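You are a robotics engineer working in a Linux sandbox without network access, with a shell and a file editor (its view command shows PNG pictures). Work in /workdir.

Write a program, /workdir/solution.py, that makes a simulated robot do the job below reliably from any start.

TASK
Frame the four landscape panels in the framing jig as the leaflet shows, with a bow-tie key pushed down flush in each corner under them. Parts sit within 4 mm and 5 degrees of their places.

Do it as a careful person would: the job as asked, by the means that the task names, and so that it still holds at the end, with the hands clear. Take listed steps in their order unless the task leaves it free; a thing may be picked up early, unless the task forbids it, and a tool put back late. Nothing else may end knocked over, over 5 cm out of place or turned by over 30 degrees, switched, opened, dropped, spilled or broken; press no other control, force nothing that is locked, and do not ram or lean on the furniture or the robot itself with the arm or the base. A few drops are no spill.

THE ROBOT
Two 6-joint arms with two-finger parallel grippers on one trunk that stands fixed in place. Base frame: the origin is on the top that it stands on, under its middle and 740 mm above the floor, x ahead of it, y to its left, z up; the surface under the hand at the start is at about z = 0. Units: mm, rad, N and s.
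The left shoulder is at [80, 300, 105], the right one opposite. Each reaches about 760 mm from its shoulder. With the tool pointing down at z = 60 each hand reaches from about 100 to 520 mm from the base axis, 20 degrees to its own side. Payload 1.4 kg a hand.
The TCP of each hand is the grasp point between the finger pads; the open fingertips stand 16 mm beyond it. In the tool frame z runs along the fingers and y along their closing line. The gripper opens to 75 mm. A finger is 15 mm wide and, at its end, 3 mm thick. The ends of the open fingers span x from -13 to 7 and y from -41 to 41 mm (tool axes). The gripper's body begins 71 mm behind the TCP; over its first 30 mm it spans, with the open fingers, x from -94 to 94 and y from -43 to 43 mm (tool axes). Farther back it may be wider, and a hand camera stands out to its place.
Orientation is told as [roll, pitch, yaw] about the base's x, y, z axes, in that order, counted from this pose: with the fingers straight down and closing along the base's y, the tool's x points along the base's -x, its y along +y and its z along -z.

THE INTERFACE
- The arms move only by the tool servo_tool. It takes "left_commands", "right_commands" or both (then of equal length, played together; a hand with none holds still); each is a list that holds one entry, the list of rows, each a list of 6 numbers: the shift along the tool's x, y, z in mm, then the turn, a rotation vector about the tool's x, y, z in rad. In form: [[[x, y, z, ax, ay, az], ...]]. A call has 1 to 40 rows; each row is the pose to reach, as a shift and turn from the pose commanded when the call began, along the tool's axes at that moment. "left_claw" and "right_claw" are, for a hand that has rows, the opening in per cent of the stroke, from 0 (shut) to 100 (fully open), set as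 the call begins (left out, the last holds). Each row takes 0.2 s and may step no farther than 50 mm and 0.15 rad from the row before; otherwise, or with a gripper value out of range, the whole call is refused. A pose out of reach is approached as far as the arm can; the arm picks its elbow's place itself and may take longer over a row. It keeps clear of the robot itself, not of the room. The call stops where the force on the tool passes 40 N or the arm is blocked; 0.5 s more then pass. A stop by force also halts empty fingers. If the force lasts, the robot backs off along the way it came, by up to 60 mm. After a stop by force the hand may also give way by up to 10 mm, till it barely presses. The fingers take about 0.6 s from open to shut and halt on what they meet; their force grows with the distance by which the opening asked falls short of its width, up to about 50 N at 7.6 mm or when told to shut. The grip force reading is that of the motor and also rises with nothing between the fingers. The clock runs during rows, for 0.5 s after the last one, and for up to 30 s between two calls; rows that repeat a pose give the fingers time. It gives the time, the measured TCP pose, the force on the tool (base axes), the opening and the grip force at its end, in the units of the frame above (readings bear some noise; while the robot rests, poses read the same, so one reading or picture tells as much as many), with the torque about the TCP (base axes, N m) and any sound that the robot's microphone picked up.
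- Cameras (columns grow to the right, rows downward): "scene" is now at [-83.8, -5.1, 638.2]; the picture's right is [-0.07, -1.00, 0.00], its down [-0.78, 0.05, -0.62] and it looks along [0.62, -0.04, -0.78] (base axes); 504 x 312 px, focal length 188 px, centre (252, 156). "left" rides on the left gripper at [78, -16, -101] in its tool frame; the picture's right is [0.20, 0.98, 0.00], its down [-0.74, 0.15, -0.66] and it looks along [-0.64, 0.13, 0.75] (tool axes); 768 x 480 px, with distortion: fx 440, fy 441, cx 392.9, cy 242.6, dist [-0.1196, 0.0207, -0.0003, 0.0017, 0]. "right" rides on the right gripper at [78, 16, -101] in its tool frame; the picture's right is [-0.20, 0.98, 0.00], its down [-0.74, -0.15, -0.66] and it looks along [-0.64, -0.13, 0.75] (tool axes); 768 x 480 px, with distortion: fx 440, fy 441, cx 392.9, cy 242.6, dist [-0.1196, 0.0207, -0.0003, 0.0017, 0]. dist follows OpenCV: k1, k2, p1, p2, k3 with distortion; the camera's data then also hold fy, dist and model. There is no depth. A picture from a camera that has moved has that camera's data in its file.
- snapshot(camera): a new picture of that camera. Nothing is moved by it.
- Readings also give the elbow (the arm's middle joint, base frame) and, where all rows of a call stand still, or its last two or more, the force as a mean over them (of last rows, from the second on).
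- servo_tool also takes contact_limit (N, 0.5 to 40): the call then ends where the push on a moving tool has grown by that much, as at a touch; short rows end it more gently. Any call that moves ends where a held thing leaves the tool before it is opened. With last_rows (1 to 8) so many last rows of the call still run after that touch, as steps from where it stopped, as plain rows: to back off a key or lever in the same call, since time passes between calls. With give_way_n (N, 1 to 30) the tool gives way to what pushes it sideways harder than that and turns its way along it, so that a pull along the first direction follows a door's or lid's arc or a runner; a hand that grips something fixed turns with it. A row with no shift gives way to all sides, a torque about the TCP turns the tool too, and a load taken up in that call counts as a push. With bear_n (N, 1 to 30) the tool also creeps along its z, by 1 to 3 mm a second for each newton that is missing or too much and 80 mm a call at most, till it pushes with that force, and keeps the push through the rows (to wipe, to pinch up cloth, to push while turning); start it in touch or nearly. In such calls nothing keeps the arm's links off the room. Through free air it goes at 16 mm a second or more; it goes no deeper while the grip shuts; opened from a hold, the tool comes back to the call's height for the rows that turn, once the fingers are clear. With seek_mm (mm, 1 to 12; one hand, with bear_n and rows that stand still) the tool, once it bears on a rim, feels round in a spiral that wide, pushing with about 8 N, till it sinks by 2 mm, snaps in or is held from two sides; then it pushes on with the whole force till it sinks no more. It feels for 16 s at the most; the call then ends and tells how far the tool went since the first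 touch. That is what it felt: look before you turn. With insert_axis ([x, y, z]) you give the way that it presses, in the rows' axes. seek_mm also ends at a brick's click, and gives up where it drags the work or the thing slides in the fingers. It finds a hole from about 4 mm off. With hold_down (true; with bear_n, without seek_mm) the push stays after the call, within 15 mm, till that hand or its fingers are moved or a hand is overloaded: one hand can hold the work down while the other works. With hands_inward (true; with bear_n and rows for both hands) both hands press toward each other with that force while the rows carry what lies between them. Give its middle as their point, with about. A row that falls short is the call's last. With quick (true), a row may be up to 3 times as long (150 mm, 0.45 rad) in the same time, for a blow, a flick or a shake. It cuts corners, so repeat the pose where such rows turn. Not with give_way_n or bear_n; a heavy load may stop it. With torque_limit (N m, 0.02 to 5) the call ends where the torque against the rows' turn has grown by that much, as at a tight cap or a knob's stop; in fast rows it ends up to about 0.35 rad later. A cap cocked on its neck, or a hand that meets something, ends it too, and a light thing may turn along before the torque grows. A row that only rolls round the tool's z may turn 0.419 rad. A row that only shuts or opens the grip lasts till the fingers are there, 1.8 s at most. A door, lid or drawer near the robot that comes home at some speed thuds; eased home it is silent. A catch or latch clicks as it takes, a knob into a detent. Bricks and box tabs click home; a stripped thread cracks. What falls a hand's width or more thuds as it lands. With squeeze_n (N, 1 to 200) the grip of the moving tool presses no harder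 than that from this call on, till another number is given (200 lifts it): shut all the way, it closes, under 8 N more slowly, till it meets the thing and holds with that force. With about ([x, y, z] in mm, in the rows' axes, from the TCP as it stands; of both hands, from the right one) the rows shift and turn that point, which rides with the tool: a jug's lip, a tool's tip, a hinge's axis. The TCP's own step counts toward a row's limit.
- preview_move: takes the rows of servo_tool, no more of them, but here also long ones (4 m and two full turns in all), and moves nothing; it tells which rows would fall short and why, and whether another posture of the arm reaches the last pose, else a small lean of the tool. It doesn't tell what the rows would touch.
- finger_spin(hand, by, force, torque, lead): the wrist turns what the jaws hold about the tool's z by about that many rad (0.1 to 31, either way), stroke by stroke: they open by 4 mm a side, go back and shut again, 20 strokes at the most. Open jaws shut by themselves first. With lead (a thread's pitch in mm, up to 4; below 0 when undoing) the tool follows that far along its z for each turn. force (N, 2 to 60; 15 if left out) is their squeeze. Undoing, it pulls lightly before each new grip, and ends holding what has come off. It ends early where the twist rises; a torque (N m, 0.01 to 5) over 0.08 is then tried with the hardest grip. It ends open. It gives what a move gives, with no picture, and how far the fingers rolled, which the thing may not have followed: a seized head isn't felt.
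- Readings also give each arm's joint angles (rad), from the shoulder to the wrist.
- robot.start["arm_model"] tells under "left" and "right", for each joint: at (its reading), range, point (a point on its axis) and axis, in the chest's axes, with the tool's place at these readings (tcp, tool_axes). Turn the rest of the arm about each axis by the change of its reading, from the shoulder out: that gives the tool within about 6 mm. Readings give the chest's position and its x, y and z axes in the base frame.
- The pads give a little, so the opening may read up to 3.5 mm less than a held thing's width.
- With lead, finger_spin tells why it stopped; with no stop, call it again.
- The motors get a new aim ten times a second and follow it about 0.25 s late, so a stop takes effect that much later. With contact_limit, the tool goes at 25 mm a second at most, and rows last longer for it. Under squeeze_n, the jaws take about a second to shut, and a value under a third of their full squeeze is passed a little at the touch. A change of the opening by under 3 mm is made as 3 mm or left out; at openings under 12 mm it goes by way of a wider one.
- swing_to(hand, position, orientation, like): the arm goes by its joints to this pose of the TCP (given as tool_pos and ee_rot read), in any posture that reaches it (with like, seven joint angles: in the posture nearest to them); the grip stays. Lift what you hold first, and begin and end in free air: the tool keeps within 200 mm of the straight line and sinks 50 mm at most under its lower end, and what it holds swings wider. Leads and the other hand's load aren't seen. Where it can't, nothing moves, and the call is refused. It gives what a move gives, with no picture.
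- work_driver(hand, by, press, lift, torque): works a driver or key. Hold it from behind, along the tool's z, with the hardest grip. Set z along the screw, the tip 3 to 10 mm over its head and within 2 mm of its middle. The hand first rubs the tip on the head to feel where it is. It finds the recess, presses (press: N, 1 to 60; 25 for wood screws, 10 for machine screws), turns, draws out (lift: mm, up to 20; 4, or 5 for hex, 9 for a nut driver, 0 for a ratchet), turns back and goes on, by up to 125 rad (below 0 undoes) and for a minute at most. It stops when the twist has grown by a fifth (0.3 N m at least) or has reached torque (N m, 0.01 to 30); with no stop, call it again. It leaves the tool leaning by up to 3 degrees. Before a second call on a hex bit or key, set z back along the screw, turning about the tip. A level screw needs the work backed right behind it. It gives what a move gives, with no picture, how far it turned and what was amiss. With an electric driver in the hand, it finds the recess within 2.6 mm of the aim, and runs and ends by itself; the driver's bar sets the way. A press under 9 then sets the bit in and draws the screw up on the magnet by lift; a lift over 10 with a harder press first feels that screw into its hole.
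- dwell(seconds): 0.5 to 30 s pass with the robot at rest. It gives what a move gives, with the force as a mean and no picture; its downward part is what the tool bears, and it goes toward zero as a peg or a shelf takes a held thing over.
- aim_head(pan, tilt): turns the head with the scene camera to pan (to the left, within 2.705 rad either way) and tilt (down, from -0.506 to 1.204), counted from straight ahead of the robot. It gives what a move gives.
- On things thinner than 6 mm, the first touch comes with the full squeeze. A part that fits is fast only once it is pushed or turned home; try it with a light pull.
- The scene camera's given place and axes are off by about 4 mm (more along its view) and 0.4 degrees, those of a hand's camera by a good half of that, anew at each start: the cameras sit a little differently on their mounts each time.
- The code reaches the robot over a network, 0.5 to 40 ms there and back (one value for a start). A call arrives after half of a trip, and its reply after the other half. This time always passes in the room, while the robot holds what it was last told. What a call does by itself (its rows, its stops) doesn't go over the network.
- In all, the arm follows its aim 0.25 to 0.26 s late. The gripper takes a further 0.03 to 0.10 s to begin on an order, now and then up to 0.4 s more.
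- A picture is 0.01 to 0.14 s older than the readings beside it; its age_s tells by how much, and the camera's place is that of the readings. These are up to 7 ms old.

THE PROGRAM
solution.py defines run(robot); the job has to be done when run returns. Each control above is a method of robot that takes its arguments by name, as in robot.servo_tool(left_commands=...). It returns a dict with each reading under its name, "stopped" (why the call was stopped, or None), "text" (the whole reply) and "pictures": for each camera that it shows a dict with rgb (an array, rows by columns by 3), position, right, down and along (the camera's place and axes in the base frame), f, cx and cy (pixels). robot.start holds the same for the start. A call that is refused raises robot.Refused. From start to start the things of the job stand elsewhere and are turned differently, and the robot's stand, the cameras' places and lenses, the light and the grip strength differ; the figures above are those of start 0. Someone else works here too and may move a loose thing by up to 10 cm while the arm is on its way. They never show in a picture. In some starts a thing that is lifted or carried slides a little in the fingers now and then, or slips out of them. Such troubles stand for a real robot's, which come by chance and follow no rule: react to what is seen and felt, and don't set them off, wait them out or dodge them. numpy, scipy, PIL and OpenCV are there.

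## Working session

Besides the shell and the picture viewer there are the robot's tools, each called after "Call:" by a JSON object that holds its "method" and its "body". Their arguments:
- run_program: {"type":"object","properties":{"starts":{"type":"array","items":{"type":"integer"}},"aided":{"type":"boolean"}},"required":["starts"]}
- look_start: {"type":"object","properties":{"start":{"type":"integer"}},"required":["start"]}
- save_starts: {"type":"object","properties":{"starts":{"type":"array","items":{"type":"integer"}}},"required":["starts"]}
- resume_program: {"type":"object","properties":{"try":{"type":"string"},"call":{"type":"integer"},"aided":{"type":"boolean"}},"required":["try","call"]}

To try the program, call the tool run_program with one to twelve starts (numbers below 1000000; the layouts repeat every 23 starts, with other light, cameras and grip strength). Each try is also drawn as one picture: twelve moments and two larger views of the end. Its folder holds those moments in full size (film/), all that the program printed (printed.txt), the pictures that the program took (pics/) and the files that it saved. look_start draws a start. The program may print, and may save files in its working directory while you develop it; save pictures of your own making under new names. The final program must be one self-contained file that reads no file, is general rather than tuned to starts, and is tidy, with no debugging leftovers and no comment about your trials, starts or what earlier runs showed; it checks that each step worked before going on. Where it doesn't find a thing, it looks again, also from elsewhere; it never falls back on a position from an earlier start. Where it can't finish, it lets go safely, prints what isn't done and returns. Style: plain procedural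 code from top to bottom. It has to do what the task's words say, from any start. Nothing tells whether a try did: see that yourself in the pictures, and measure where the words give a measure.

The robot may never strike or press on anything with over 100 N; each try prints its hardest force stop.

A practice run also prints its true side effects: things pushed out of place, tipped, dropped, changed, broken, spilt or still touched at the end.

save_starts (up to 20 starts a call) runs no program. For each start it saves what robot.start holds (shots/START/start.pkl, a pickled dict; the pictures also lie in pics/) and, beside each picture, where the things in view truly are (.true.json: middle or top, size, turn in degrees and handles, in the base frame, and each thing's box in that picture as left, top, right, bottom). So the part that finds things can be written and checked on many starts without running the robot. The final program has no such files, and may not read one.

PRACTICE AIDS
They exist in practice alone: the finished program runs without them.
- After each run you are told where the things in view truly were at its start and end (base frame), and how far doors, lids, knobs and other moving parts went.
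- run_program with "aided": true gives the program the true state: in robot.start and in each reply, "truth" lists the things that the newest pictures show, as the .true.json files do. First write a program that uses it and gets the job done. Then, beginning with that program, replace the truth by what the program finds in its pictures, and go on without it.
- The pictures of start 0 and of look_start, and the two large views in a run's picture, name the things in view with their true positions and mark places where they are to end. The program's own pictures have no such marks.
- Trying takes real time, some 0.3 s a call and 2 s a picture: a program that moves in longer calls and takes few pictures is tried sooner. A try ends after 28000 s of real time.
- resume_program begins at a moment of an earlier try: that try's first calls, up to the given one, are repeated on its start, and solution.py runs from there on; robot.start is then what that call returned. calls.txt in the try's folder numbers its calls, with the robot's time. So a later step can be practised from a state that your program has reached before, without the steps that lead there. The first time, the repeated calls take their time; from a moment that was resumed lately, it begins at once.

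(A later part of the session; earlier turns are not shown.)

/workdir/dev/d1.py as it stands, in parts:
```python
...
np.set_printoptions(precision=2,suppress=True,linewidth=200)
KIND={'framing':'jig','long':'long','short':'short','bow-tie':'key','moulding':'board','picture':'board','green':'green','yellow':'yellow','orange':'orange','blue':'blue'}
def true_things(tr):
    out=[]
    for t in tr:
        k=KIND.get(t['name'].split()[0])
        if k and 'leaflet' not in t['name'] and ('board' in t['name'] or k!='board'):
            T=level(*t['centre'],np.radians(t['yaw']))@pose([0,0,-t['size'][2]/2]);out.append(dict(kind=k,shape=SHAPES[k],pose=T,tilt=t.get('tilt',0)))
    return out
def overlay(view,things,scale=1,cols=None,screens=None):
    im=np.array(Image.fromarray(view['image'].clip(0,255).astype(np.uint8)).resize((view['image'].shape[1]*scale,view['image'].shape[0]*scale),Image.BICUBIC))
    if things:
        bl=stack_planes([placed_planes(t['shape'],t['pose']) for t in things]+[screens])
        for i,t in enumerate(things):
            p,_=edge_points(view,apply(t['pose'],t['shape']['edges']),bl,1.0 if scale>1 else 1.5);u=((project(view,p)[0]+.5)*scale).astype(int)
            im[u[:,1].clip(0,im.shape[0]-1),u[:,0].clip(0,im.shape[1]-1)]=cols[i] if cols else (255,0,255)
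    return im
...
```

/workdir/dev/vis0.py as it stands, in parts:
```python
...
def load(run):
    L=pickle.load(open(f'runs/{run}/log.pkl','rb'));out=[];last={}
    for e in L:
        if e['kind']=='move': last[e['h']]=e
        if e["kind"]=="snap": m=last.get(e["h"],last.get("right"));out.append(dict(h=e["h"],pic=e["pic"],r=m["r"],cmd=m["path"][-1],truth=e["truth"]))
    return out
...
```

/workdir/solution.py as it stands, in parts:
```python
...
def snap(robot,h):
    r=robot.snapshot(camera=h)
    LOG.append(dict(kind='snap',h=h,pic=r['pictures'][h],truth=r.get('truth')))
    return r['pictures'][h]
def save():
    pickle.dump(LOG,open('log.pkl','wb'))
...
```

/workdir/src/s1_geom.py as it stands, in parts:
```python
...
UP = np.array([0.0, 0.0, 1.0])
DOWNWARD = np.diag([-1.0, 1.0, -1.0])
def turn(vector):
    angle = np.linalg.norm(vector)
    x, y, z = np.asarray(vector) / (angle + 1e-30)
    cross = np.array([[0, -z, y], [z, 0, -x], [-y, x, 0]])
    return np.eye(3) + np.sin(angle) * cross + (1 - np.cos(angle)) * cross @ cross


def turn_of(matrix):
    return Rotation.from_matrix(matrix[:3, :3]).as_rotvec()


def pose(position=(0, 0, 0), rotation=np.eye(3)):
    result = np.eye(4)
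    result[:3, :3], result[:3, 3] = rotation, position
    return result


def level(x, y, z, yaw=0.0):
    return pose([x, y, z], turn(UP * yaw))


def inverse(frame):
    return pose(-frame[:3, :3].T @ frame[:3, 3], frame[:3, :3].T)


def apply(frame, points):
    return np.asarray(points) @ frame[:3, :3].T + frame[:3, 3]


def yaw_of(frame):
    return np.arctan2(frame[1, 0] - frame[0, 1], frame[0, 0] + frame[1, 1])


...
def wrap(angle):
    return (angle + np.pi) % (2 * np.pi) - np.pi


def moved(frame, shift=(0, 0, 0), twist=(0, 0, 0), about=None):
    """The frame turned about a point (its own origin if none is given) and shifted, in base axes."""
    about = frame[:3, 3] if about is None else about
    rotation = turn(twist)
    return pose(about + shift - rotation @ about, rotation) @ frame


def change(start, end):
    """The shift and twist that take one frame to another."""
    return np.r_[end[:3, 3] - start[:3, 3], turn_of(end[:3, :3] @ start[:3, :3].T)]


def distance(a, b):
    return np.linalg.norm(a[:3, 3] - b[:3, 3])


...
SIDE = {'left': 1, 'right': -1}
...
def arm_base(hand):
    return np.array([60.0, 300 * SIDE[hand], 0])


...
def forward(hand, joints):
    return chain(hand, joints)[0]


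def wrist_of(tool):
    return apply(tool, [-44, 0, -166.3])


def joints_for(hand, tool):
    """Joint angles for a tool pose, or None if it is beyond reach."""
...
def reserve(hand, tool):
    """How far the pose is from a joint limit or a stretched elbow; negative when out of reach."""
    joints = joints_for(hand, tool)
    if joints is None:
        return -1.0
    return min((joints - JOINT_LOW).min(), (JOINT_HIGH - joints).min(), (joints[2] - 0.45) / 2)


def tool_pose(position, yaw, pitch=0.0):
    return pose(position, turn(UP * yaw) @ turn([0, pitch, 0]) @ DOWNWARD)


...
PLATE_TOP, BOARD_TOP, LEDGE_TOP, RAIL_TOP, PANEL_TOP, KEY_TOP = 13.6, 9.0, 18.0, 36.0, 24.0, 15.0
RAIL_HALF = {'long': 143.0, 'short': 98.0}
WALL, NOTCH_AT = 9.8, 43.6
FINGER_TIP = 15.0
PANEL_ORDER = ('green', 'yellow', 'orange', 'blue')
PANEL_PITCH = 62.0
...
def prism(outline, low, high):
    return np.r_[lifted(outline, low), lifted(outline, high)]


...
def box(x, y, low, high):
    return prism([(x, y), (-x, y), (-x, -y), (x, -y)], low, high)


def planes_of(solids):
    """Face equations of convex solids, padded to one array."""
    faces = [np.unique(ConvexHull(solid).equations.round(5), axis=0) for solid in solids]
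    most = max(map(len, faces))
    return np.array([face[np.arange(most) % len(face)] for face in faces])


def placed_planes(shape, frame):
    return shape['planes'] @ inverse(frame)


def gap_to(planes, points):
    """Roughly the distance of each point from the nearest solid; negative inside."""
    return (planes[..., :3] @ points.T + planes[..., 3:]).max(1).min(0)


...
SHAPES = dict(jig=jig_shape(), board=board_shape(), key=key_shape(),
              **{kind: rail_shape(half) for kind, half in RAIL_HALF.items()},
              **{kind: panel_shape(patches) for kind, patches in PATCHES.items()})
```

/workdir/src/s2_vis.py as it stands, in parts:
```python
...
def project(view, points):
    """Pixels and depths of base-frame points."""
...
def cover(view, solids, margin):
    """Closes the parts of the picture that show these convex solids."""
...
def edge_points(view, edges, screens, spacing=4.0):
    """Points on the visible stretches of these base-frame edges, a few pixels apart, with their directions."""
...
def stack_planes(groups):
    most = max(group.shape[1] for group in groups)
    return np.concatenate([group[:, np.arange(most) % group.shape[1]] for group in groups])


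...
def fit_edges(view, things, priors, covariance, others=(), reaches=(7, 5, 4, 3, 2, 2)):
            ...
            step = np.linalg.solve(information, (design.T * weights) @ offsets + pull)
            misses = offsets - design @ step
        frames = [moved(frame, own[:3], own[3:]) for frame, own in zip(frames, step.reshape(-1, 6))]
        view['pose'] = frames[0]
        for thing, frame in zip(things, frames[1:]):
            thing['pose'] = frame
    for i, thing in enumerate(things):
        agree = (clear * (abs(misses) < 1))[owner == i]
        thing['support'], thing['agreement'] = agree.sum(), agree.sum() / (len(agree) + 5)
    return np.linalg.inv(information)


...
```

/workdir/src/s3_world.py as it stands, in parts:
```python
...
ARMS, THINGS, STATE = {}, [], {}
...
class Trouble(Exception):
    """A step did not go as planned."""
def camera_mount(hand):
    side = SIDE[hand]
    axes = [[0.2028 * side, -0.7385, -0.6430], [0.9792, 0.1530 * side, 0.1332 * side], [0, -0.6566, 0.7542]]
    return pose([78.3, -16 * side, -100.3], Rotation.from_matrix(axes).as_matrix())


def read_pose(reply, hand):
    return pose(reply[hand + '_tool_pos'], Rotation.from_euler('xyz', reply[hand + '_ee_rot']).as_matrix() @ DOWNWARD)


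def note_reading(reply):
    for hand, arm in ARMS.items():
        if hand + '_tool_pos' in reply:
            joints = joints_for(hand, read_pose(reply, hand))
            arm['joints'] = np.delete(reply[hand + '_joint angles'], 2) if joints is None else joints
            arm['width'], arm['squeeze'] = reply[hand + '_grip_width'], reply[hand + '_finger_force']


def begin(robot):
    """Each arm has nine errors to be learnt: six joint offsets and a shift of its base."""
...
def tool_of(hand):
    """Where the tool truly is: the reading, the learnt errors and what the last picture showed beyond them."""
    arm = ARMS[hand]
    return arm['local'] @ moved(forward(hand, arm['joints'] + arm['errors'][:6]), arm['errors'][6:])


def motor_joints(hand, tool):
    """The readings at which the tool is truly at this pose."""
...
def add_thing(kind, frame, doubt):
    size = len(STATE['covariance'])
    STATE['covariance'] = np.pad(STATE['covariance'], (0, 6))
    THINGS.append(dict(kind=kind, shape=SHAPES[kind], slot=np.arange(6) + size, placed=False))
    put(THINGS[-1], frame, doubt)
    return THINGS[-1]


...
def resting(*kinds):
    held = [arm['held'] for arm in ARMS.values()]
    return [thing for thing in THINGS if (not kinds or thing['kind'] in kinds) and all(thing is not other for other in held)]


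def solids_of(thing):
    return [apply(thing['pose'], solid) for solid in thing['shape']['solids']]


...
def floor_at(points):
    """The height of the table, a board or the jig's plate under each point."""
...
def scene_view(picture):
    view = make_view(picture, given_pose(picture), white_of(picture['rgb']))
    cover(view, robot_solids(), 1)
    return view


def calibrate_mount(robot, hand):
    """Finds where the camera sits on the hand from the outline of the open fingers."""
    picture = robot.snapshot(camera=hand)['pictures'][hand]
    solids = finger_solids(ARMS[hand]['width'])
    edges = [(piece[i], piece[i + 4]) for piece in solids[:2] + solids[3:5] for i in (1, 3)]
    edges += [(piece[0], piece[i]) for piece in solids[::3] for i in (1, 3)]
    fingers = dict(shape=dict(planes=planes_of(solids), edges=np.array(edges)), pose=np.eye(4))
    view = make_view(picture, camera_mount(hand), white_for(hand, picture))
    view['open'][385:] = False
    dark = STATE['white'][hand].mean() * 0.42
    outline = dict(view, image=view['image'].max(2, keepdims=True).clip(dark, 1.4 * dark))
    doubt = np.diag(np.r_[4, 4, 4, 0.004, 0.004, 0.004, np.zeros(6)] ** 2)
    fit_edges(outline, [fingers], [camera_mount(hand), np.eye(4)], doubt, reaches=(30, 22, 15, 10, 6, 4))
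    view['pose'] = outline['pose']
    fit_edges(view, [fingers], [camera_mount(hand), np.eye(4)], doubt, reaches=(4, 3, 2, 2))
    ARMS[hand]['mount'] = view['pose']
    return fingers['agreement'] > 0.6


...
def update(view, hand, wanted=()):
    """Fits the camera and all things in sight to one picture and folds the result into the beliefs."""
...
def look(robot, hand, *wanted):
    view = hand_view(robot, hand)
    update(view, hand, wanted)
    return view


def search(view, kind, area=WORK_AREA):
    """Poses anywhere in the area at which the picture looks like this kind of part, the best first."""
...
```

View /workdir/pics/m1.png

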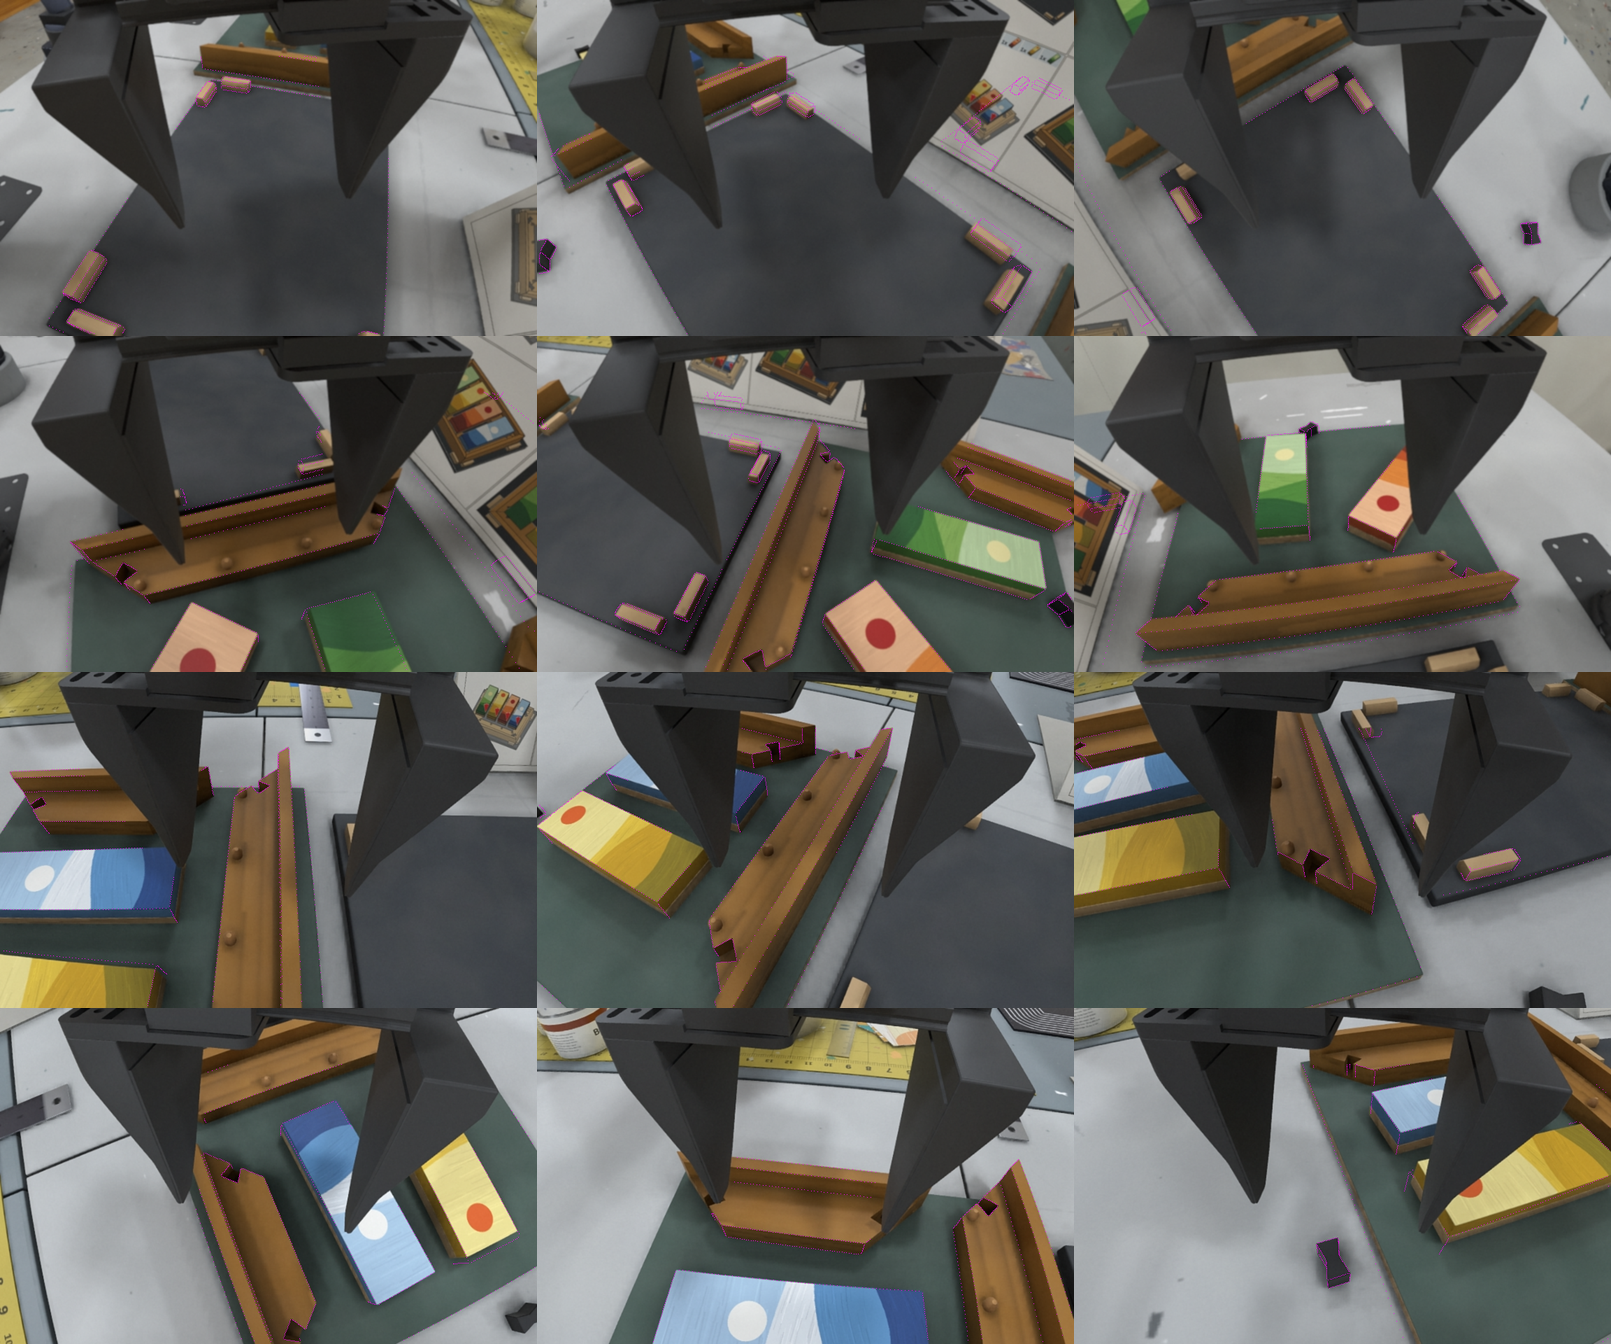

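```bash
cd /workdir; sed -i "s/for t in things\]+\[screens\])/for t in things])/" dev/d1.py; python3 - <<'E'
import json,glob,numpy as np
for s in range(23):
    th={}
    for f in glob.glob(f'shots/{s}/pics/*.true.json'):
        for t in json.load(open(f))['things']: th[(t['name'],tuple(t['centre']))]=t
    o=[]
    for t in th.values():
        c=[int(v) for v in t['centre']]
        if 'leaflet' in t['name']: o.insert(0,f"L{c[:2]} {t['yaw']:.0f}"+(str(t['size']) if s==0 else ''))
        elif 'short' in t['name']: o.append(f"s{c[:2]} {t['yaw']:.0f}"+(f" t{t['tilt']}" if t['tilt'] else ''))
        elif 'key' in t['name']: o.append(f"k{c}"+(f"t{t['tilt']}" if t['tilt'] else ''))
    print(s,' '.join(sorted(o)).replace(', ',','))
E
```

```text
0 L[628,-279] -92[420.0,193.0,265.0] k[119,-528,7] k[162,295,13]t44 k[187,156,16] s[426,-547] 88 s[470,271] -86
1 L[621,-277] -90 k[146,-533,7] k[194,175,16] k[199,-488,16] k[200,304,16] s[425,276] 94 s[452,-562] 86
2 L[614,-243] -88 k[173,-558,16] k[173,185,16] k[274,-614,7] s[423,302] 95 s[442,-474] 92
3 L[613,-330] -87 k[124,-29,7] k[166,-590,16] k[254,356,7]t180 k[316,-615,16] s[433,220] 90 s[444,-585] 79
4 k[100,-14,7] k[114,-577,7] k[167,-438,16] k[180,328,16] s[414,242] 93 s[433,-521] 89
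5 L[629,-293] -88 k[151,-549,16] k[153,-468,16] k[191,159,16] k[217,333,16] s[410,-547] 86 s[417,240] 89
6 L[606,-303] -92 k[131,-39,7] k[141,-625,7] k[169,305,16] s[424,253] -90 s[454,-529] 88
7 k[132,40,7] k[143,-509,7] k[187,344,16] k[346,-588,13]t42 s[432,279] 94 s[443,-471] 93
8 L[627,-292] -91 k[119,-597,7] k[161,-463,16] k[164,15,7] k[212,305,16] s[487,279] -62 t9 s[492,-553] -3 t4
9 L[600,-311] -90 k[143,-40,7] k[153,-475,13]t43 k[165,306,16] k[196,-600,16] s[442,-556] -76 s[491,215] -135 t7
10 k[143,296,7] k[147,-587,7] k[155,17,7] s[449,-539] -89 s[484,278] -72 t11
11 k[156,269,16] k[178,-365,16] k[178,172,16] k[203,-557,16] s[428,-478] 87 s[447,291] -59
12 k[142,-484,7] k[151,46,7] k[167,300,16] k[206,-418,16] s[451,-471] 90 s[481,302] 89 t19
13 L[606,-234] -84 k[152,-554,16] k[153,33,7] k[154,301,13]t38 k[286,-594,7]t90 s[409,-479] 88 s[433,270] 90
14 L[615,-299] -93 k[165,-567,16] k[192,-469,16] k[207,224,16] k[98,-14,7] s[427,-535] 95 s[429,238] 89
15 L[613,-299] -90 k[155,-555,16] k[235,333,7] k[90,10,7] s[418,-527] 88 s[480,274] 116 t7
16 L[613,-295] -85 k[124,-21,7] k[157,-526,16] k[183,333,16] s[415,-543] 92 s[422,233] 90
17 L[600,-278] -91 k[150,-54,7] k[180,261,16] k[199,-490,16] k[208,-569,16] s[433,220] 90 s[497,-551] 171 t4
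18 L[600,-280] -90 k[185,251,16] k[210,168,16] s[445,-505] 92 s[455,243] -76
19 L[607,-281] -85 k[140,270,7] k[164,-614,16] k[180,133,16] k[183,-480,16] s[433,-520] 90 s[478,201] 128 t6
20 L[601,-331] -92 k[185,-622,16] k[193,160,16] k[201,199,16] s[419,-528] 88 s[490,265] -111 t9
21 L[611,-280] -91 k[163,291,16] k[172,-514,16] k[201,113,16] k[45,-551,7] s[436,-547] 88 s[476,213] 118 t7
22 k[166,-431,16] k[167,259,16] k[199,180,16] k[92,-497,7] s[433,-470] 90 s[473,292] 129 t6
```

```bash
cd /workdir; cat > src/s4_move.py <<'E'

# ---------------------------------------------------------------- motion

STICTION = np.radians([0.35, 0.7, 0.55, 0.45, 0.45, 0.4])
SHAKE = np.radians([1.5, -1.35, 1.2, -1.05, 0.9, -0.75, 0.6, -0.45, 0.3, 0])[:, None] * [1, 1, -1, 1, 1, 1]
CLEAR_HEIGHT = 68.0
KEEP_OUT = planes_of([prism([(52 * np.cos(a), 52 * np.sin(a)) for a in np.arange(8) * np.pi / 4], 0, 700)]
                     + [box(55, 55, 0, 150) + arm_base(hand) for hand in SIDE]
                     + [box(40, 105, 0, 10) + arm_base(hand) for hand in SIDE])
LEAFLET_ZONE = planes_of([np.array([(x + z / 4, y, z) for x in (505, 700) for y in (-540, 0) for z in (0, 300)])])


def play(robot, hand, rows, width=None, **options):
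    """Sends rows of joint angles, split wherever a step would be too long."""
    arm, poses = ARMS[hand], []
    last = joints_for(hand, arm['command'])
    last = arm['joints'] if last is None else last
    for row in rows:
        for count in itertools.count(1):
            steps = [forward(hand, last + (row - last) * (i + 1) / count) for i in range(count)]
            sizes = abs(np.array([np.linalg.norm(change(a, b).reshape(2, 3), axis=1)
                                  for a, b in zip((poses[-1:] or [arm['command']]) + steps, steps)]))
            if (sizes < [46, 0.14]).all():
                break
        poses, last = poses + steps, row
    if width is not None:
        options[hand + '_claw'] = float(np.clip(width / 0.75, 0, 100))
    for first in range(0, len(poses), 40):
        steps = [inverse(arm['command']) @ step for step in poses[first:first + 40]]
        reply = robot.servo_tool(**{hand + '_commands': [[np.r_[step[:3, 3], turn_of(step)].tolist() for step in steps]]}, **options)
        note_reading(reply)
        arm['command'] = arm['command'] @ steps[-1]
        if reply['stopped']:
            arm['command'], arm['lost'] = read_pose(reply, hand), True
            raise Trouble('the %s arm was stopped: %s' % (hand, reply['stopped']))
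    return reply


def glide(robot, hand, poses, width=None):
    """Follows the poses, leading each joint by its friction so that it arrives."""
    arm = ARMS[hand]
    joints = np.array([arm['joints']] + [motor_joints(hand, tool) for tool in poses])
    lead = STICTION * np.tanh(np.diff(joints, axis=0) / np.radians(0.08))
    return play(robot, hand, joints[1:] + lead + arm['lag'], width)


def straight(start, end, step=10.0):
    delta = change(start, end)
    count = int(max(np.linalg.norm(delta[:3]) / step, np.linalg.norm(delta[3:]) * 300 / step)) + 1
    return [moved(start, delta[:3] * i / count, delta[3:] * i / count) for i in range(1, count + 1)]


def slide(robot, hand, end, step=10.0, width=None):
    return glide(robot, hand, straight(tool_of(hand), end, step), width)


def settle(robot, hand, tool, within=1.0, width=None):
    """Shakes the joints out of their friction at a pose in free air, and learns how far they sag there."""
    arm, target = ARMS[hand], motor_joints(hand, tool)
    approach = [motor_joints(hand, step) + arm['lag'] for step in straight(tool_of(hand), tool, 20)[:-1]]
    for gain in (0.9, 0.7, 0.5):
        play(robot, hand, approach + list(target + arm['lag'] + SHAKE), width)
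        approach = []
        miss = change(tool_of(hand), tool)
        arm['lag'] = np.clip(arm['lag'] + gain * (target - arm['joints']), -0.05, 0.05)
        if np.linalg.norm(miss[:3] + np.cross(miss[3:], tool[:3, 2] * FINGER_TIP)) < within:
            break


def set_fingers(robot, hand, width):
    """Opens or shuts the fingers without moving the arm."""
    for _ in range(2):
        reply = robot.servo_tool(**{hand + '_commands': [[[0.0] * 6] * 3], hand + '_claw': float(np.clip(width / 0.75, 0, 100))})
        note_reading(reply)
        if abs(ARMS[hand]['width'] - width) < 2 or ARMS[hand]['squeeze'] > 20:
            break


def raised(tool, height):
    return moved(tool, UP * height)


def hand_points(width):
    """Points all over the fingers and the underside of the gripper and its camera, in the tool frame."""
    z = np.array([FINGER_TIP, 12, 9, 6, 2, -2, -7, -13, -20, -30, -42, -55])[:, None]
    back = np.interp(-z, [-14, 12.7, 55], [-5.8, -29.4, -65.5])
    thick = np.interp(-z, [-14, 12.7, 55], [2.9, 7.6, 25])
    share = np.linspace(0, 1, 5)
    x = 6.3 + (back - 6.3) * share
    finger = [np.stack(np.broadcast_arrays(x, side * (width / 2 + y), z), -1).reshape(-1, 3)
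              for side in (1, -1) for y in (0, thick + (3 - thick) * share)]
    body = [(x, y, -71 if x < 40 else -84) for x in np.linspace(-94, 94, 11) for y in np.linspace(-43, 43, 5)]
    return np.vstack(finger + [body])


def load_points(kind, grip):
    edges = SHAPES[kind]['edges']
    return apply(grip, np.vstack([np.linspace(a, b, int(np.linalg.norm(b - a) / 20) + 2) for a, b in edges]))


def obstacles(*ignored):
    groups = [placed_planes(thing['shape'], thing['pose']) for thing in resting() if all(thing is not other for other in ignored)]
    return stack_planes(groups + [KEEP_OUT, np.array([[[0, 0, 1, 0.0]]])])


def clearance(planes, points):
    middle = points.mean(0)
    near = (planes[..., :3] @ middle + planes[..., 3]).max(1) < np.linalg.norm(points - middle, axis=1).max() + 30
    return gap_to(planes[near], points).min() if near.any() else 30.0


def hover_over(hand, tool, load=None):
    """The pose above this one at which the hand and its load clear everything, leaning out if the reach is short."""
    points = hand_points(40) if load is None else np.r_[hand_points(40), load]
    outward = tool[:3, 3] - arm_base(hand)
    axis = np.cross(outward, UP) / np.hypot(*outward[:2])
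    for lean in (0, 0.1, 0.2, 0.3):
        leaning = moved(tool, twist=axis * lean, about=apply(tool, [0, 0, FINGER_TIP]))
        hover = raised(leaning, max(CLEAR_HEIGHT - apply(leaning, points)[:, 2].min(), 0))
        if reserve(hand, hover) > 0.05:
            return hover
    return None


def sweep(hand, start, end, tuck, rise):
    """Poses around the arm's base from one pose to another, the wrist drawn in and lifted on the way."""
    ends = []
    for tool in (start, end):
        wrist = wrist_of(tool) - arm_base(hand)
        azimuth = np.arctan2(wrist[1], wrist[0])
        yaw = azimuth + wrap(yaw_of(tool[:3, :3] @ DOWNWARD) - azimuth)
        ends.append(np.r_[np.hypot(*wrist[:2]), azimuth, yaw, tool[2, 3], turn_of(turn(-UP * yaw) @ tool[:3, :3] @ DOWNWARD)])
    first, last = ends
    stops = [first, last]
    if tuck or rise:
        stops[1:1] = [np.r_[min(stop[0], tuck or 999), stop[1:3], stop[3] + rise, stop[4:]] for stop in ends]
    poses = []
    for a, b in zip(stops, stops[1:]):
        count = int(max(abs(b - a) / [40, 40 / (max(a[0], b[0]) + 70), 0.14, 40, 0.12, 0.12, 0.12])) + 1
        for radius, azimuth, yaw, z, *lean in np.linspace(a, b, count + 1)[1:] if abs(b - a).max() > 1e-6 else []:
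            tool = pose(rotation=turn(UP * yaw) @ turn(lean) @ DOWNWARD)
            wrist = arm_base(hand) + [radius * np.cos(azimuth), radius * np.sin(azimuth), 0]
            poses.append(pose(np.r_[(wrist - wrist_of(tool))[:2], z], tool[:3, :3]))
    return poses or [end]


def load_of(hand):
    held = ARMS[hand]['held']
    return None if held is None else load_points(held['kind'], held['grip'])


def rise(robot, hand):
    """Lifts the hand straight up until it and its load clear everything."""
    tool, load = tool_of(hand), load_of(hand)
    hover = hover_over(hand, tool, load)
    if hover is None:
        hover = next((step for step in (raised(tool, z) for z in (50, 35, 20, 10)) if reserve(hand, step) > 0), tool)
    if distance(tool, hover) > 8:
        slide(robot, hand, hover, 14)
    if ARMS[hand].pop('lost', False):
        play(robot, hand, joints_for(hand, ARMS[hand]['command']) + SHAKE)
        ARMS[hand]['command'] = forward(hand, ARMS[hand]['joints'] + ARMS[hand]['lag'])


def travel(robot, hand, goal, width=None):
    """Takes the hand to a pose above everything, by the first way that is free."""
    arm = ARMS[hand]
    for other in SIDE:
        if other != hand and not ARMS[other]['parked'] and goal[0, 3] > 100:
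            park(robot, other)
    rise(robot, hand)
    arm['local'], arm['parked'] = np.eye(4), False
    load, planes, best = load_of(hand), stack_planes([obstacles(), LEAFLET_ZONE]), None
    points = hand_points(75)[::3] if load is None else np.r_[hand_points(40)[::3], load]
    for tuck, lift in ((0, 0), (0, 20), (330, 20), (270, 25), (220, 25), (270, 60), (200, 70)):
        poses = sweep(hand, tool_of(hand), goal, tuck, lift)
        if min(reserve(hand, tool) for tool in poses) > 0.015:
            room = min([clearance(planes, apply(tool, points)) for tool in poses[1:-2]] + [18])
            if best is None or room > best[0] + 2:
                best = room, poses
            if room >= 18:
                break
    if best is None:
        raise Trouble('there is no way for the %s arm' % hand)
    glide(robot, hand, best[1], width)


def park(robot, hand):
    """Swings the arm out to its side, clear of the work and of the head camera's view."""
    azimuth = 1.6 * SIDE[hand]
    travel(robot, hand, tool_pose(arm_base(hand) + [240 * np.cos(azimuth), 240 * np.sin(azimuth), 135], azimuth))
    ARMS[hand]['parked'] = True

E
cat > src/s5_plan.py <<'E'

# ---------------------------------------------------------------- choosing grips

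def grip_at(point, yaw, pitch):
    """The part's pose in the tool frame when the fingertips are at this point of it."""
    return inverse(tool_pose(point, yaw, pitch) @ pose([0, 0, -FINGER_TIP]))


def grips_for(kind):
    """The ways to hold a part that lies the right way up, each with its span between the pads and a cost."""
    options = []
    for flip, pitch in itertools.product((0, np.pi), (0.0, -0.15, -0.3, -0.45, -0.6)):
        cost = abs(pitch + 0.18) * 2
        if kind in RAIL_HALF:
            options += [dict(grip=grip_at([along, WALL / 2 - 24, RAIL_TOP - 12], flip, pitch), span=WALL, cost=cost + abs(along) / 25)
                        for along in (0, 18, -18, 36, -36)]
        elif kind == 'key':
            options.append(dict(grip=grip_at([0, 0, KEY_TOP - 7], flip + np.pi / 2, pitch), span=24, cost=cost))
        else:
            options += [dict(grip=grip_at([0, along, PANEL_TOP - 11], flip + np.pi / 2, pitch), span=50, cost=cost + abs(along) / 25)
                        for along in (0, 18, -18, 36, -36)]
    return options


def access(hand, kind, frame, option, planes, picking):
    """The cost of having the hand on a part at this pose and the opening that fits there, or None."""
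    tool = frame @ inverse(option['grip'])
    margin = reserve(hand, tool)
    if margin < 0.1:
        return None
    hover = hover_over(hand, tool, option.setdefault('load', load_points(kind, option['grip'])))
    if hover is None:
        return None
    lean = np.linalg.norm(change(tool, hover)[3:])
    if lean > 0.05 and kind in RAIL_HALF:
        return None
    cost = 3 * lean + 8 * max(0.25 - min(margin, reserve(hand, hover)), 0)
    for spare in (18, 12, 7) if picking else (7,):
        points = apply(tool, hand_points(option['span'] + spare))
        room = min(clearance(planes, points), clearance(planes, points + 15 * UP))
        if room > (2.0 if picking else -0.5):
            return cost + picking * (18 - spare) / 8 + 2 * (clearance(LEAFLET_ZONE, points) < 5), option['span'] + spare
    return None


def ways_at(part, frame, picking, among=None):
    """All hands and grips that can take the part from this pose, or leave it there."""
    planes, ways = obstacles(part), []
    for hand, option in among or itertools.product(SIDE, grips_for(part['kind'])):
        result = access(hand, part['kind'], frame, option, planes, picking)
        if result is not None:
            ways.append(dict(hand=hand, option=option, cost=result[0] + option['cost'] / 2, opening=result[1]))
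    return sorted(ways, key=lambda way: way['cost'])


def carry_between(part, ways, frame, picking):
    """The cheapest of these ways that also works at another pose."""
    best = None
    for way in ways:
        if best is None or way['cost'] < best['cost']:
            for other in ways_at(part, frame, picking, [(way['hand'], way['option'])]):
                if best is None or way['cost'] + other['cost'] < best['cost']:
                    best = dict(way, cost=way['cost'] + other['cost'])
    return best


def free_places(part):
    """Poses on the table or a board at which the part would lie flat and apart, those between the arms first."""
    planes = stack_planes([placed_planes(thing['shape'], thing['pose']) for thing in resting()
                           if thing is not part and thing['kind'] != 'board'] + [KEEP_OUT, LEAFLET_ZONE])
    outline = load_points(part['kind'], np.eye(4))
    outline = outline[outline[:, 2] < 1]
    wider = np.vstack([outline + shift for shift in ((7, 7, 0), (7, -7, 0), (-7, 7, 0), (-7, -7, 0))])
    spots = [(x, y) for x in range(110, 420, 25) for y in range(-550, 400, 25)]
    for x, y in sorted(spots, key=lambda spot: max(np.hypot(*(spot - arm_base(hand)[:2])) for hand in SIDE)):
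        for yaw in np.arange(0, np.pi if part['kind'] == 'key' else 2 * np.pi, np.pi / 8):
            floor = floor_at(apply(level(x, y, 0, yaw), wider))
            frame = level(x, y, floor[0], yaw)
            if np.ptp(floor) < 1 and clearance(planes, apply(frame, outline) + 3 * UP) > 14:
                yield frame


def plan_direct(part, goals):
    takes = ways_at(part, part['pose'], True)
    plans = [dict(way, part=part, goal=goal, final=True)
             for goal in goals for way in [carry_between(part, takes, goal, False)] if way]
    return min(plans, key=lambda plan: plan['cost'], default=None)


def plan_relay(part, goals):
    """A move to a free place from which a new grip, or the other hand, can take the part to a goal."""
    takes = ways_at(part, part['pose'], True)
    leaves = sorted([way for goal in goals for way in ways_at(part, goal, False)], key=lambda way: way['cost'])
    plans = []
    for frame in free_places(part) if takes and leaves else []:
        second = carry_between(part, leaves, frame, True)
        first = second and carry_between(part, takes, frame, False)
        if first:
            plans.append(dict(first, part=part, goal=frame, final=False, cost=first['cost'] + second['cost'] + 3))
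        if len(plans) >= 25:
            break
    return min(plans, key=lambda plan: plan['cost'], default=None)


def plan_move(parts, goals):
    """The cheapest next move of one of these parts toward one of these goals."""
    plans = [plan for plan in (plan_direct(part, goals) for part in parts) if plan]
    if not plans or min(plan['cost'] for plan in plans) > 5:
        plans += [plan for plan in (plan_relay(part, goals) for part in parts) if plan]
    return min(plans, key=lambda plan: plan['cost'], default=None)


# ---------------------------------------------------------------- where the parts belong

def jig():
    return resting('jig')[0]


def rail_places(kind, spread=0.8):
    """Poses in the jig's frame, each rail out against its stops."""
    out = (98 if kind == 'long' else 143) - 24 + spread
    yaws = (0, np.pi) if kind == 'long' else (np.pi / 2, -np.pi / 2)
    return [level(0, 0, PLATE_TOP, yaw) @ pose([0, -out, 0]) for yaw in yaws]


def key_places():
    inset = NOTCH_AT / 2 ** 0.5 - 0.4
    return [level(sx * (143 - inset), sy * (98 - inset), PLATE_TOP + LEDGE_TOP - KEY_TOP, np.arctan2(sx, -sy))
            for sx, sy in itertools.product((1, -1), repeat=2)]


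def panel_place(kind):
    return level((PANEL_ORDER.index(kind) - 1.5) * PANEL_PITCH, 0, PLATE_TOP + LEDGE_TOP)

E
cat > dev/t9.py <<'E'
exec(open('/workdir/dev/d1.py').read());exec(open('src/s4_move.py').read());exec(open('src/s5_plan.py').read())
import glob
class R: pass
def world(s):
    r=R();r.start=pickle.load(open(f'shots/{s}/start.pkl','rb'));begin(r);th={}
    for f in glob.glob(f'shots/{s}/pics/*.true.json'):
        for t in json.load(open(f))['things']: th[(t['name'],tuple(t['centre']))]=t
    for t in true_things(th.values()):
        if t['kind']=='key': t['pose'][2,3]=floor_at(t['pose'][None,:3,3])[0] if 0 else (9 if t['pose'][2,3]>4 else 0)
        add_thing(t['kind'],t['pose'],np.ones(6))
if __name__=='__main__':
  for s in map(int,sys.argv[1:]):
    world(s);out=[];t0=time.time();J=jig()['pose']
    for kind,places in [('long',rail_places('long')),('short',rail_places('short')),('key',key_places())]+[(k,[panel_place(k)]) for k in PANEL_ORDER]:
        goals=[J@p for p in places]
        for _ in range(9):
            parts=[t for t in resting(kind) if not t['placed']]
            if not parts or not goals: break
            p=plan_move(parts,goals)
            if p is None: out.append(kind+' NONE');break
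            p['part']['pose']=p['goal'];g=inverse(p['option']['grip']);pitch=np.degrees(np.arccos(-g[2,2]))
            out.append(f"{kind[:2]}:{p['hand'][0].upper()}{pitch:.0f}"+(f"({p['cost']:.1f})" if p['final'] else f">[{p['goal'][0,3]:.0f},{p['goal'][1,3]:.0f}]"))
            if p['final']: p['part']['placed']=True;goals=[g for g in goals if g is not p['goal']]
    print(s,f'{time.time()-t0:.0f}s',' '.join(out),flush=True)
E
python3 dev/t9.py 0 1 3 5 8 11 17 18
```

```text
0 2s lo:R9(0.1) lo:R17(0.3) sh:L17(0.6) sh:R26>[260,-300] sh:R0(0.9) key NONE gr:R9(0.1) ye:L17(0.2) or:R0(2.2) bl:L34(0.8)
1 2s lo:R9(0.1) lo:R17(0.3) sh:L17(0.6) sh:R34>[110,-125] sh:R0(1.0) key NONE gr:R9(0.1) ye:L26(1.0) or:R9(0.1) bl:R34(3.4)
3 2s lo:R9(0.1) lo:R17(0.2) sh:L17(0.6) sh:R34>[110,-125] sh:R0(1.0) key NONE gr:R9(0.1) ye:R34(0.8) or:R9(0.1) bl:R34(2.1)
5 2s lo:R9(0.1) lo:R17(0.3) sh:L17(0.5) sh:R0(2.7) key NONE gr:R9(0.1) ye:R34(1.2) or:R9>[110,-125] or:R0(0.6) bl:R34(3.2)
8 3s lo:R9(0.1) lo:R17(0.4) sh:R34(0.8) sh:L17>[135,-75] sh:R9(0.1) key NONE gr:R9(0.1) ye:R34(1.6) or:R9(0.1) bl:R34(2.8)
11 1s lo:R9(0.1) lo:R17(0.5) sh:L17(0.2) sh:R0(2.3) key NONE gr:R0(0.7) ye:L17(2.6) or:R9(0.1) bl:L9(0.3)
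17 2s lo:R9(0.1) lo:R17(0.2) sh:L17(0.6) sh:R34>[110,-125] sh:R0(1.0) key NONE gr:R9(0.1) ye:R34(0.8) or:R9(0.1) bl:R34(2.1)
18 3s lo:R9(0.1) lo:R17(0.2) sh:L17(0.2) sh:R0(3.5) key NONE gr:R0(3.5) ye:L17(3.3) or:R9>[235,-425] or:R9(0.1) bl:L9(1.0)
```

```bash
cd /workdir; cat > src/s6_task.py <<'E'

# ---------------------------------------------------------------- finding the parts

COUNTS = dict(jig=1, board=2, yellow=1, blue=1, green=1, orange=1, long=2, short=2, key=4)
LEAST_MATCH = dict(jig=0.2, board=0.15, key=0.3)


def missing(kind):
    return COUNTS[kind] - len(resting(kind))


def adopt(views, kind):
    """Adds the parts of this kind that the pictures show and that are not known yet."""
    found = sorted((entry for view in views for entry in search(view, kind)), key=lambda entry: -entry[0])
    for match, frame in found:
        body = apply(frame, SHAPES[kind]['inside'])
        rivals = [other for other in resting() if (other['kind'] == 'board') == (kind == 'board')]
        overlap = max([(gap_to(placed_planes(other['shape'], other['pose']), body) < 3).mean() for other in rivals
                       if other['kind'] != 'jig'] + [0])
        if missing(kind) > 0 and match > LEAST_MATCH.get(kind, 0.35) and overlap < 0.25:
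            if kind in SUPPORTS:
                thing = add_thing(kind, frame, [6, 6, 0.05, 0.0005, 0.0005, 0.03])
            else:
                thing = add_thing(kind, frame, [6, 6, 2, 0.04, 0.04, 0.06])
            thing['unsure'] = kind == 'key'
            if kind != 'board':
                for view in views:
                    cover(view, solids_of(thing), 1)


def survey(robot):
    """Finds with the head camera whatever is not known."""
    for hand in SIDE:
        if not ARMS[hand]['parked']:
            park(robot, hand)
    note_reading(robot.aim_head(pan=-0.17, tilt=1.02))
    view = scene_view(robot.snapshot(camera='scene')['pictures']['scene'])
    for thing in resting():
        if thing['kind'] != 'board':
            cover(view, solids_of(thing), 1)
    for kind in COUNTS:
        if missing(kind):
            adopt([view], kind)


# ---------------------------------------------------------------- picking and placing

def tips_of(tool):
    return apply(tool, [0, 0, FINGER_TIP])


def held_pose(hand):
    return tool_of(hand) @ ARMS[hand]['held']['grip']


def approach(robot, plan):
    """Brings the open hand over the part and looks at it. Tells whether it lies as the plan supposed."""
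    hand, part, grip = plan['hand'], plan['part'], plan['option']['grip']
    before = part['pose']
    travel(robot, hand, hover_over(hand, before @ inverse(grip)), plan['opening'])
    look(robot, hand, part)
    if not part['seen']:
        raise Trouble('the %s part is not where it was' % part['kind'])
    return distance(before, part['pose']) < 15


def pick(robot, plan):
    hand, part, option = plan['hand'], plan['part'], plan['option']
    arm, undo = ARMS[hand], inverse(option['grip'])
    depth = part['shape']['corners'][:, 2].max() - apply(undo, [0, 0, FINGER_TIP])[2]
    for _ in range(3):
        settle(robot, hand, raised(part['pose'] @ undo, depth + 10), 1.5)
        look(robot, hand, part)
        if not part['seen']:
            raise Trouble('the %s part cannot be seen from close by' % part['kind'])
        if distance(tool_of(hand), raised(part['pose'] @ undo, depth + 10)) < 2.5:
            break
    slide(robot, hand, part['pose'] @ undo, 7)
    look(robot, hand, part)
    measured = inverse(tool_of(hand)) @ part['pose']
    set_fingers(robot, hand, 0)
    if not option['span'] - 5 < arm['width'] < option['span'] + 1:
        set_fingers(robot, hand, plan['opening'])
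        raise Trouble('the grip on the %s part missed' % part['kind'])
    tips = np.array([0, 0, FINGER_TIP])
    error = measured @ undo
    part['grip'] = moved(option['grip'], (apply(error, tips) - tips) * [1, 0, 1], turn_of(error) * [0, 1, 0], tips)
    arm['held'] = part


def tool_for(hand, frame):
    return frame @ inverse(ARMS[hand]['held']['grip'])


def check_hold(robot, hand):
    arm = ARMS[hand]
    look(robot, hand)
    if arm['width'] < 3:
        raise Trouble('the %s part has slipped out of the hand' % arm['held']['kind'])


def release(robot, hand, span):
    arm = ARMS[hand]
    part = arm['held']
    put(part, held_pose(hand), [1.5, 1.5, 1, 0.02, 0.02, 0.02])
    set_fingers(robot, hand, span + 7)
    arm['held'] = None
    return part


def line_up_over(robot, hand, place, within):
    """Brings the held part to a pose given in the jig's frame, looking and correcting."""
    for _ in range(5):
        settle(robot, hand, tool_for(hand, jig()['pose'] @ place), within)
        check_hold(robot, hand)
        miss = change(held_pose(hand), jig()['pose'] @ place)
        if np.linalg.norm(miss[:2]) < within and abs(miss[5]) < 0.012:
            break


def set_down(robot, plan):
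    hand = plan['hand']
    travel(robot, hand, hover_over(hand, tool_for(hand, plan['goal']), load_of(hand)))
    check_hold(robot, hand)
    settle(robot, hand, tool_for(hand, raised(plan['goal'], 10)), 2)
    slide(robot, hand, tool_for(hand, raised(plan['goal'], -1.5)), 5)
    part = release(robot, hand, plan['option']['span'])
    rise(robot, hand)
    look(robot, hand, part)


def seat_rail(robot, plan):
    hand, kind = plan['hand'], plan['part']['kind']
    place = inverse(plan['jig']) @ plan['goal']
    travel(robot, hand, hover_over(hand, tool_for(hand, plan['goal']), load_of(hand)))
    check_hold(robot, hand)
    aside = 2.5 if kind == 'long' else -3.0
    line_up_over(robot, hand, place @ pose([0, aside, 22 if kind == 'long' else 44]), 1.0)

    def tool_at(inward, height):
        return tool_for(hand, jig()['pose'] @ place @ pose([0, inward, height]))
    if kind == 'long':
        slide(robot, hand, tool_at(aside, 4), 6)
    else:
        glide(robot, hand, straight(tool_of(hand), tool_at(aside, 15), 7))
        check_hold(robot, hand)
        glide(robot, hand, straight(tool_of(hand), tool_at(0.3, 14), 3) + straight(tool_at(0.3, 14), tool_at(0.3, 4), 5))
    check_hold(robot, hand)
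    glide(robot, hand, [tool_at(-1, 3.5), tool_at(-3, 3), tool_at(-4, 3), tool_at(-4, 1), tool_at(-4, -2)])
    check_hold(robot, hand)
    part = release(robot, hand, WALL)
    look(robot, hand, part)
    rise(robot, hand)
    look(robot, hand, part)
    part['placed'], part['place'] = True, place


def bring(robot, kind, places):
    """Moves one part of this kind into one of the free places."""
    for _ in range(6):
        taken = [part['place'] for part in resting(kind) if part['placed']]
        goals = [jig()['pose'] @ place for place in places if all(distance(place, other) > 20 for other in taken)]
        plan = plan_move([part for part in resting(kind) if not part['placed']], goals)
        if plan is None:
            raise Trouble('there is no way to move a %s part' % kind)
        plan['jig'] = jig()['pose']
        if approach(robot, plan):
            pick(robot, plan)
            rise(robot, plan['hand'])
            check_hold(robot, plan['hand'])
            if plan['final']:
                return seat_rail(robot, plan)
            set_down(robot, plan)


def run(robot):
    begin(robot)
    for hand in SIDE:
        park(robot, hand)
        calibrate_mount(robot, hand)
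    survey(robot)
    for kind in RAIL_HALF:
        for _ in range(2):
            bring(robot, kind, rail_places(kind))
    for hand in SIDE:
        park(robot, hand)
E
cat > src/dbg.py <<'E'

# ================================================================ practice hooks
import pickle, time, copy, traceback
np.set_printoptions(precision=2, suppress=True, linewidth=220)
DBG = dict(n=0, t=0.0, truth=None, log=[], lines=[], t0=time.time())
KIND = {'framing': 'jig', 'long': 'long', 'short': 'short', 'bow-tie': 'key', 'moulding': 'board', 'picture': 'board',
        'green': 'green', 'yellow': 'yellow', 'orange': 'orange', 'blue': 'blue'}


def say(*a):
    DBG['lines'].append('%6.1f ' % DBG['t'] + ' '.join(str(x) for x in a))


def six(d):
    return '[' + ' '.join('%.1f' % v for v in np.asarray(d) * [1, 1, 1, 57.3, 57.3, 57.3]) + ']'


def rel(a, b):
    d = inverse(a) @ b
    return six(np.r_[d[:3, 3], turn_of(d)])


def freeze():
    things = [{k: v for k, v in t.items() if k != 'shape'} for t in THINGS]
    arms = {h: {k: (v if k != 'held' else None if v is None else [t is v for t in THINGS].index(True)) for k, v in a.items()} for h, a in ARMS.items()}
    return copy.deepcopy((things, arms, STATE))


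def thaw(state):
    things, arms, st = copy.deepcopy(state)
    THINGS[:] = [dict(t, shape=SHAPES[t['kind']]) for t in things]
    for h, a in arms.items():
        ARMS[h] = dict(a, held=None if a['held'] is None else THINGS[a['held']])
    STATE.clear(); STATE.update(st)


def overlay(view, things, scale=1, colours=None):
    im = np.array(Image.fromarray(view['image'].clip(0, 255).astype(np.uint8)).resize((view['image'].shape[1] * scale, view['image'].shape[0] * scale), Image.BICUBIC))
    v = dict(view, open=np.ones_like(view['open']))
    v['open'][[0, -1]] = False; v['open'][:, [0, -1]] = False
    for i, t in enumerate(things):
        p, _ = edge_points(v if t.get('inhand') else view, apply(t['pose'], t['shape']['edges']), stack_planes([placed_planes(u['shape'], u['pose']) for u in things]), 0.8)
        u = ((project(view, p)[0] + .5) * scale).astype(int)
        im[u[:, 1].clip(0, im.shape[0] - 1), u[:, 0].clip(0, im.shape[1] - 1)] = (0, 255, 255) if t.get('inhand') else (255, 0, 255) if t.get('seen', True) else (255, 255, 0)
    return im


class Spy:
    def __init__(self, robot):
        self.robot, self.start, self.Refused = robot, robot.start, robot.Refused
        self.calls = 0

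    def __getattr__(self, name):
        def call(**kw):
            if name == 'snapshot':
                before = freeze()
            r = getattr(self.robot, name)(**kw)
            self.calls += 1
            DBG['t'] = r.get('t', DBG['t'])
            if name == 'snapshot':
                DBG['truth'] = r.get('truth')
                DBG['n'] = self.calls
                pic = r['pictures'][kw['camera']]
                DBG['log'].append(dict(n=self.calls, camera=kw['camera'], state=before, pic={k: v for k, v in pic.items() if k != 'rgb'}, truth=r.get('truth')))
            elif r.get('stopped'):
                say('STOP', r['stopped'])
            DBG['reply'] = r if name != 'snapshot' else DBG.get('reply')
            return r
        return call


def wrap_fn(name, after):
    inner = globals()[name]

    def outer(*a, **k):
        r = inner(*a, **k)
        after(r, *a, **k)
        return r
    globals()[name] = outer


def nearest_place(t):
    places = rail_places(t['kind'], 0) if t['kind'] in RAIL_HALF else key_places() if t['kind'] == 'key' else [panel_place(t['kind'])]
    return min((jig()['pose'] @ p for p in places), key=lambda p: distance(p, t['pose']))


def after_look(view, robot, hand, *wanted):
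    arm = ARMS[hand]
    things = resting()
    txt = ' '.join('%s%.2f' % (t['kind'][:2], t['agreement']) for t in things if t.get('seen'))
    tool = tool_of(hand)
    loc = change(inverse(arm['local']) @ tool, tool)
    if arm['held'] is not None:
        t = dict(arm['held'], pose=held_pose(hand), inhand=True)
        things = things + [t]
        txt += ' | held %.2f' % t.get('agreement', -1)
        if distance(nearest_place(t), t['pose']) < 70:
            txt += ' off' + rel(nearest_place(t), t['pose'])
    for t in wanted:
        if distance(nearest_place(t), t['pose']) < 12:
            txt += ' | off' + rel(nearest_place(t), t['pose'])
    say('look', DBG['n'], hand[0], 'loc' + six(loc), txt)
    Image.fromarray(overlay(view, things)[::-1, ::-1]).save('dbg_%03d.jpg' % DBG['n'], quality=90)


def after_survey(r, robot, *a):
    say('survey', DBG['n'], ' '.join('%s(%.0f,%.0f,%.0f)' % (t['kind'][:2], *t['pose'][:2, 3], np.degrees(yaw_of(t['pose']))) for t in THINGS))


def after_plan(p, *a):
    if p:
        g = inverse(p['option']['grip'])
        say('PLAN', p['part']['kind'], p['part']['pose'][:2, 3].round(), p['hand'], 'final' if p['final'] else 'relay', p['goal'][:2, 3].round(), 'pitch %.0f' % np.degrees(np.arccos(-g[2, 2])), 'cost %.1f' % p['cost'], 'open', p['opening'])


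def after_pick(r, robot, plan):
    say('picked', 'w', ARMS[plan['hand']]['width'], 'grip err', six(change(inverse(plan['option']['grip']), inverse(plan['part']['grip']))))


wrap_fn('look', after_look)
wrap_fn('survey', after_survey)
wrap_fn('plan_move', after_plan)
wrap_fn('pick', after_pick)
wrap_fn('calibrate_mount', lambda r, robot, hand: say('mount', hand, r, six(change(camera_mount(hand), ARMS[hand]['mount']))))
real_run = run


def run(robot):
    spy = Spy(robot)
    try:
        (globals().get('experiment') or real_run)(spy)
    except Exception:
        say(traceback.format_exc()[-900:])
        print(DBG['lines'][-1])
    for h, a in ARMS.items():
        say(h, 'errors', np.degrees(a['errors'][:6]), a['errors'][6:])
    pickle.dump(dict(log=DBG['log'], final=freeze()), open('log.pkl', 'wb'))
    open('dbg.txt', 'w').write('\n'.join(DBG['lines']) + '\n')
    print('sim %.0f s, real %.0f s, calls %d' % (DBG['t'], time.time() - DBG['t0'], spy.calls))
E
cat > build.sh <<'E'
#!/bin/bash
cd /workdir; cat src/s[1-9]_*.py > /tmp/core.py
if [ "$1" = final ]; then cp /tmp/core.py solution.py; else cat /tmp/core.py src/dbg.py $@ > solution.py; fi
python3 -c "exec(open('/workdir/solution.py').read())" && wc -l solution.py
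E
chmod +x build.sh; ./build.sh
```

```text
1458 solution.py
```

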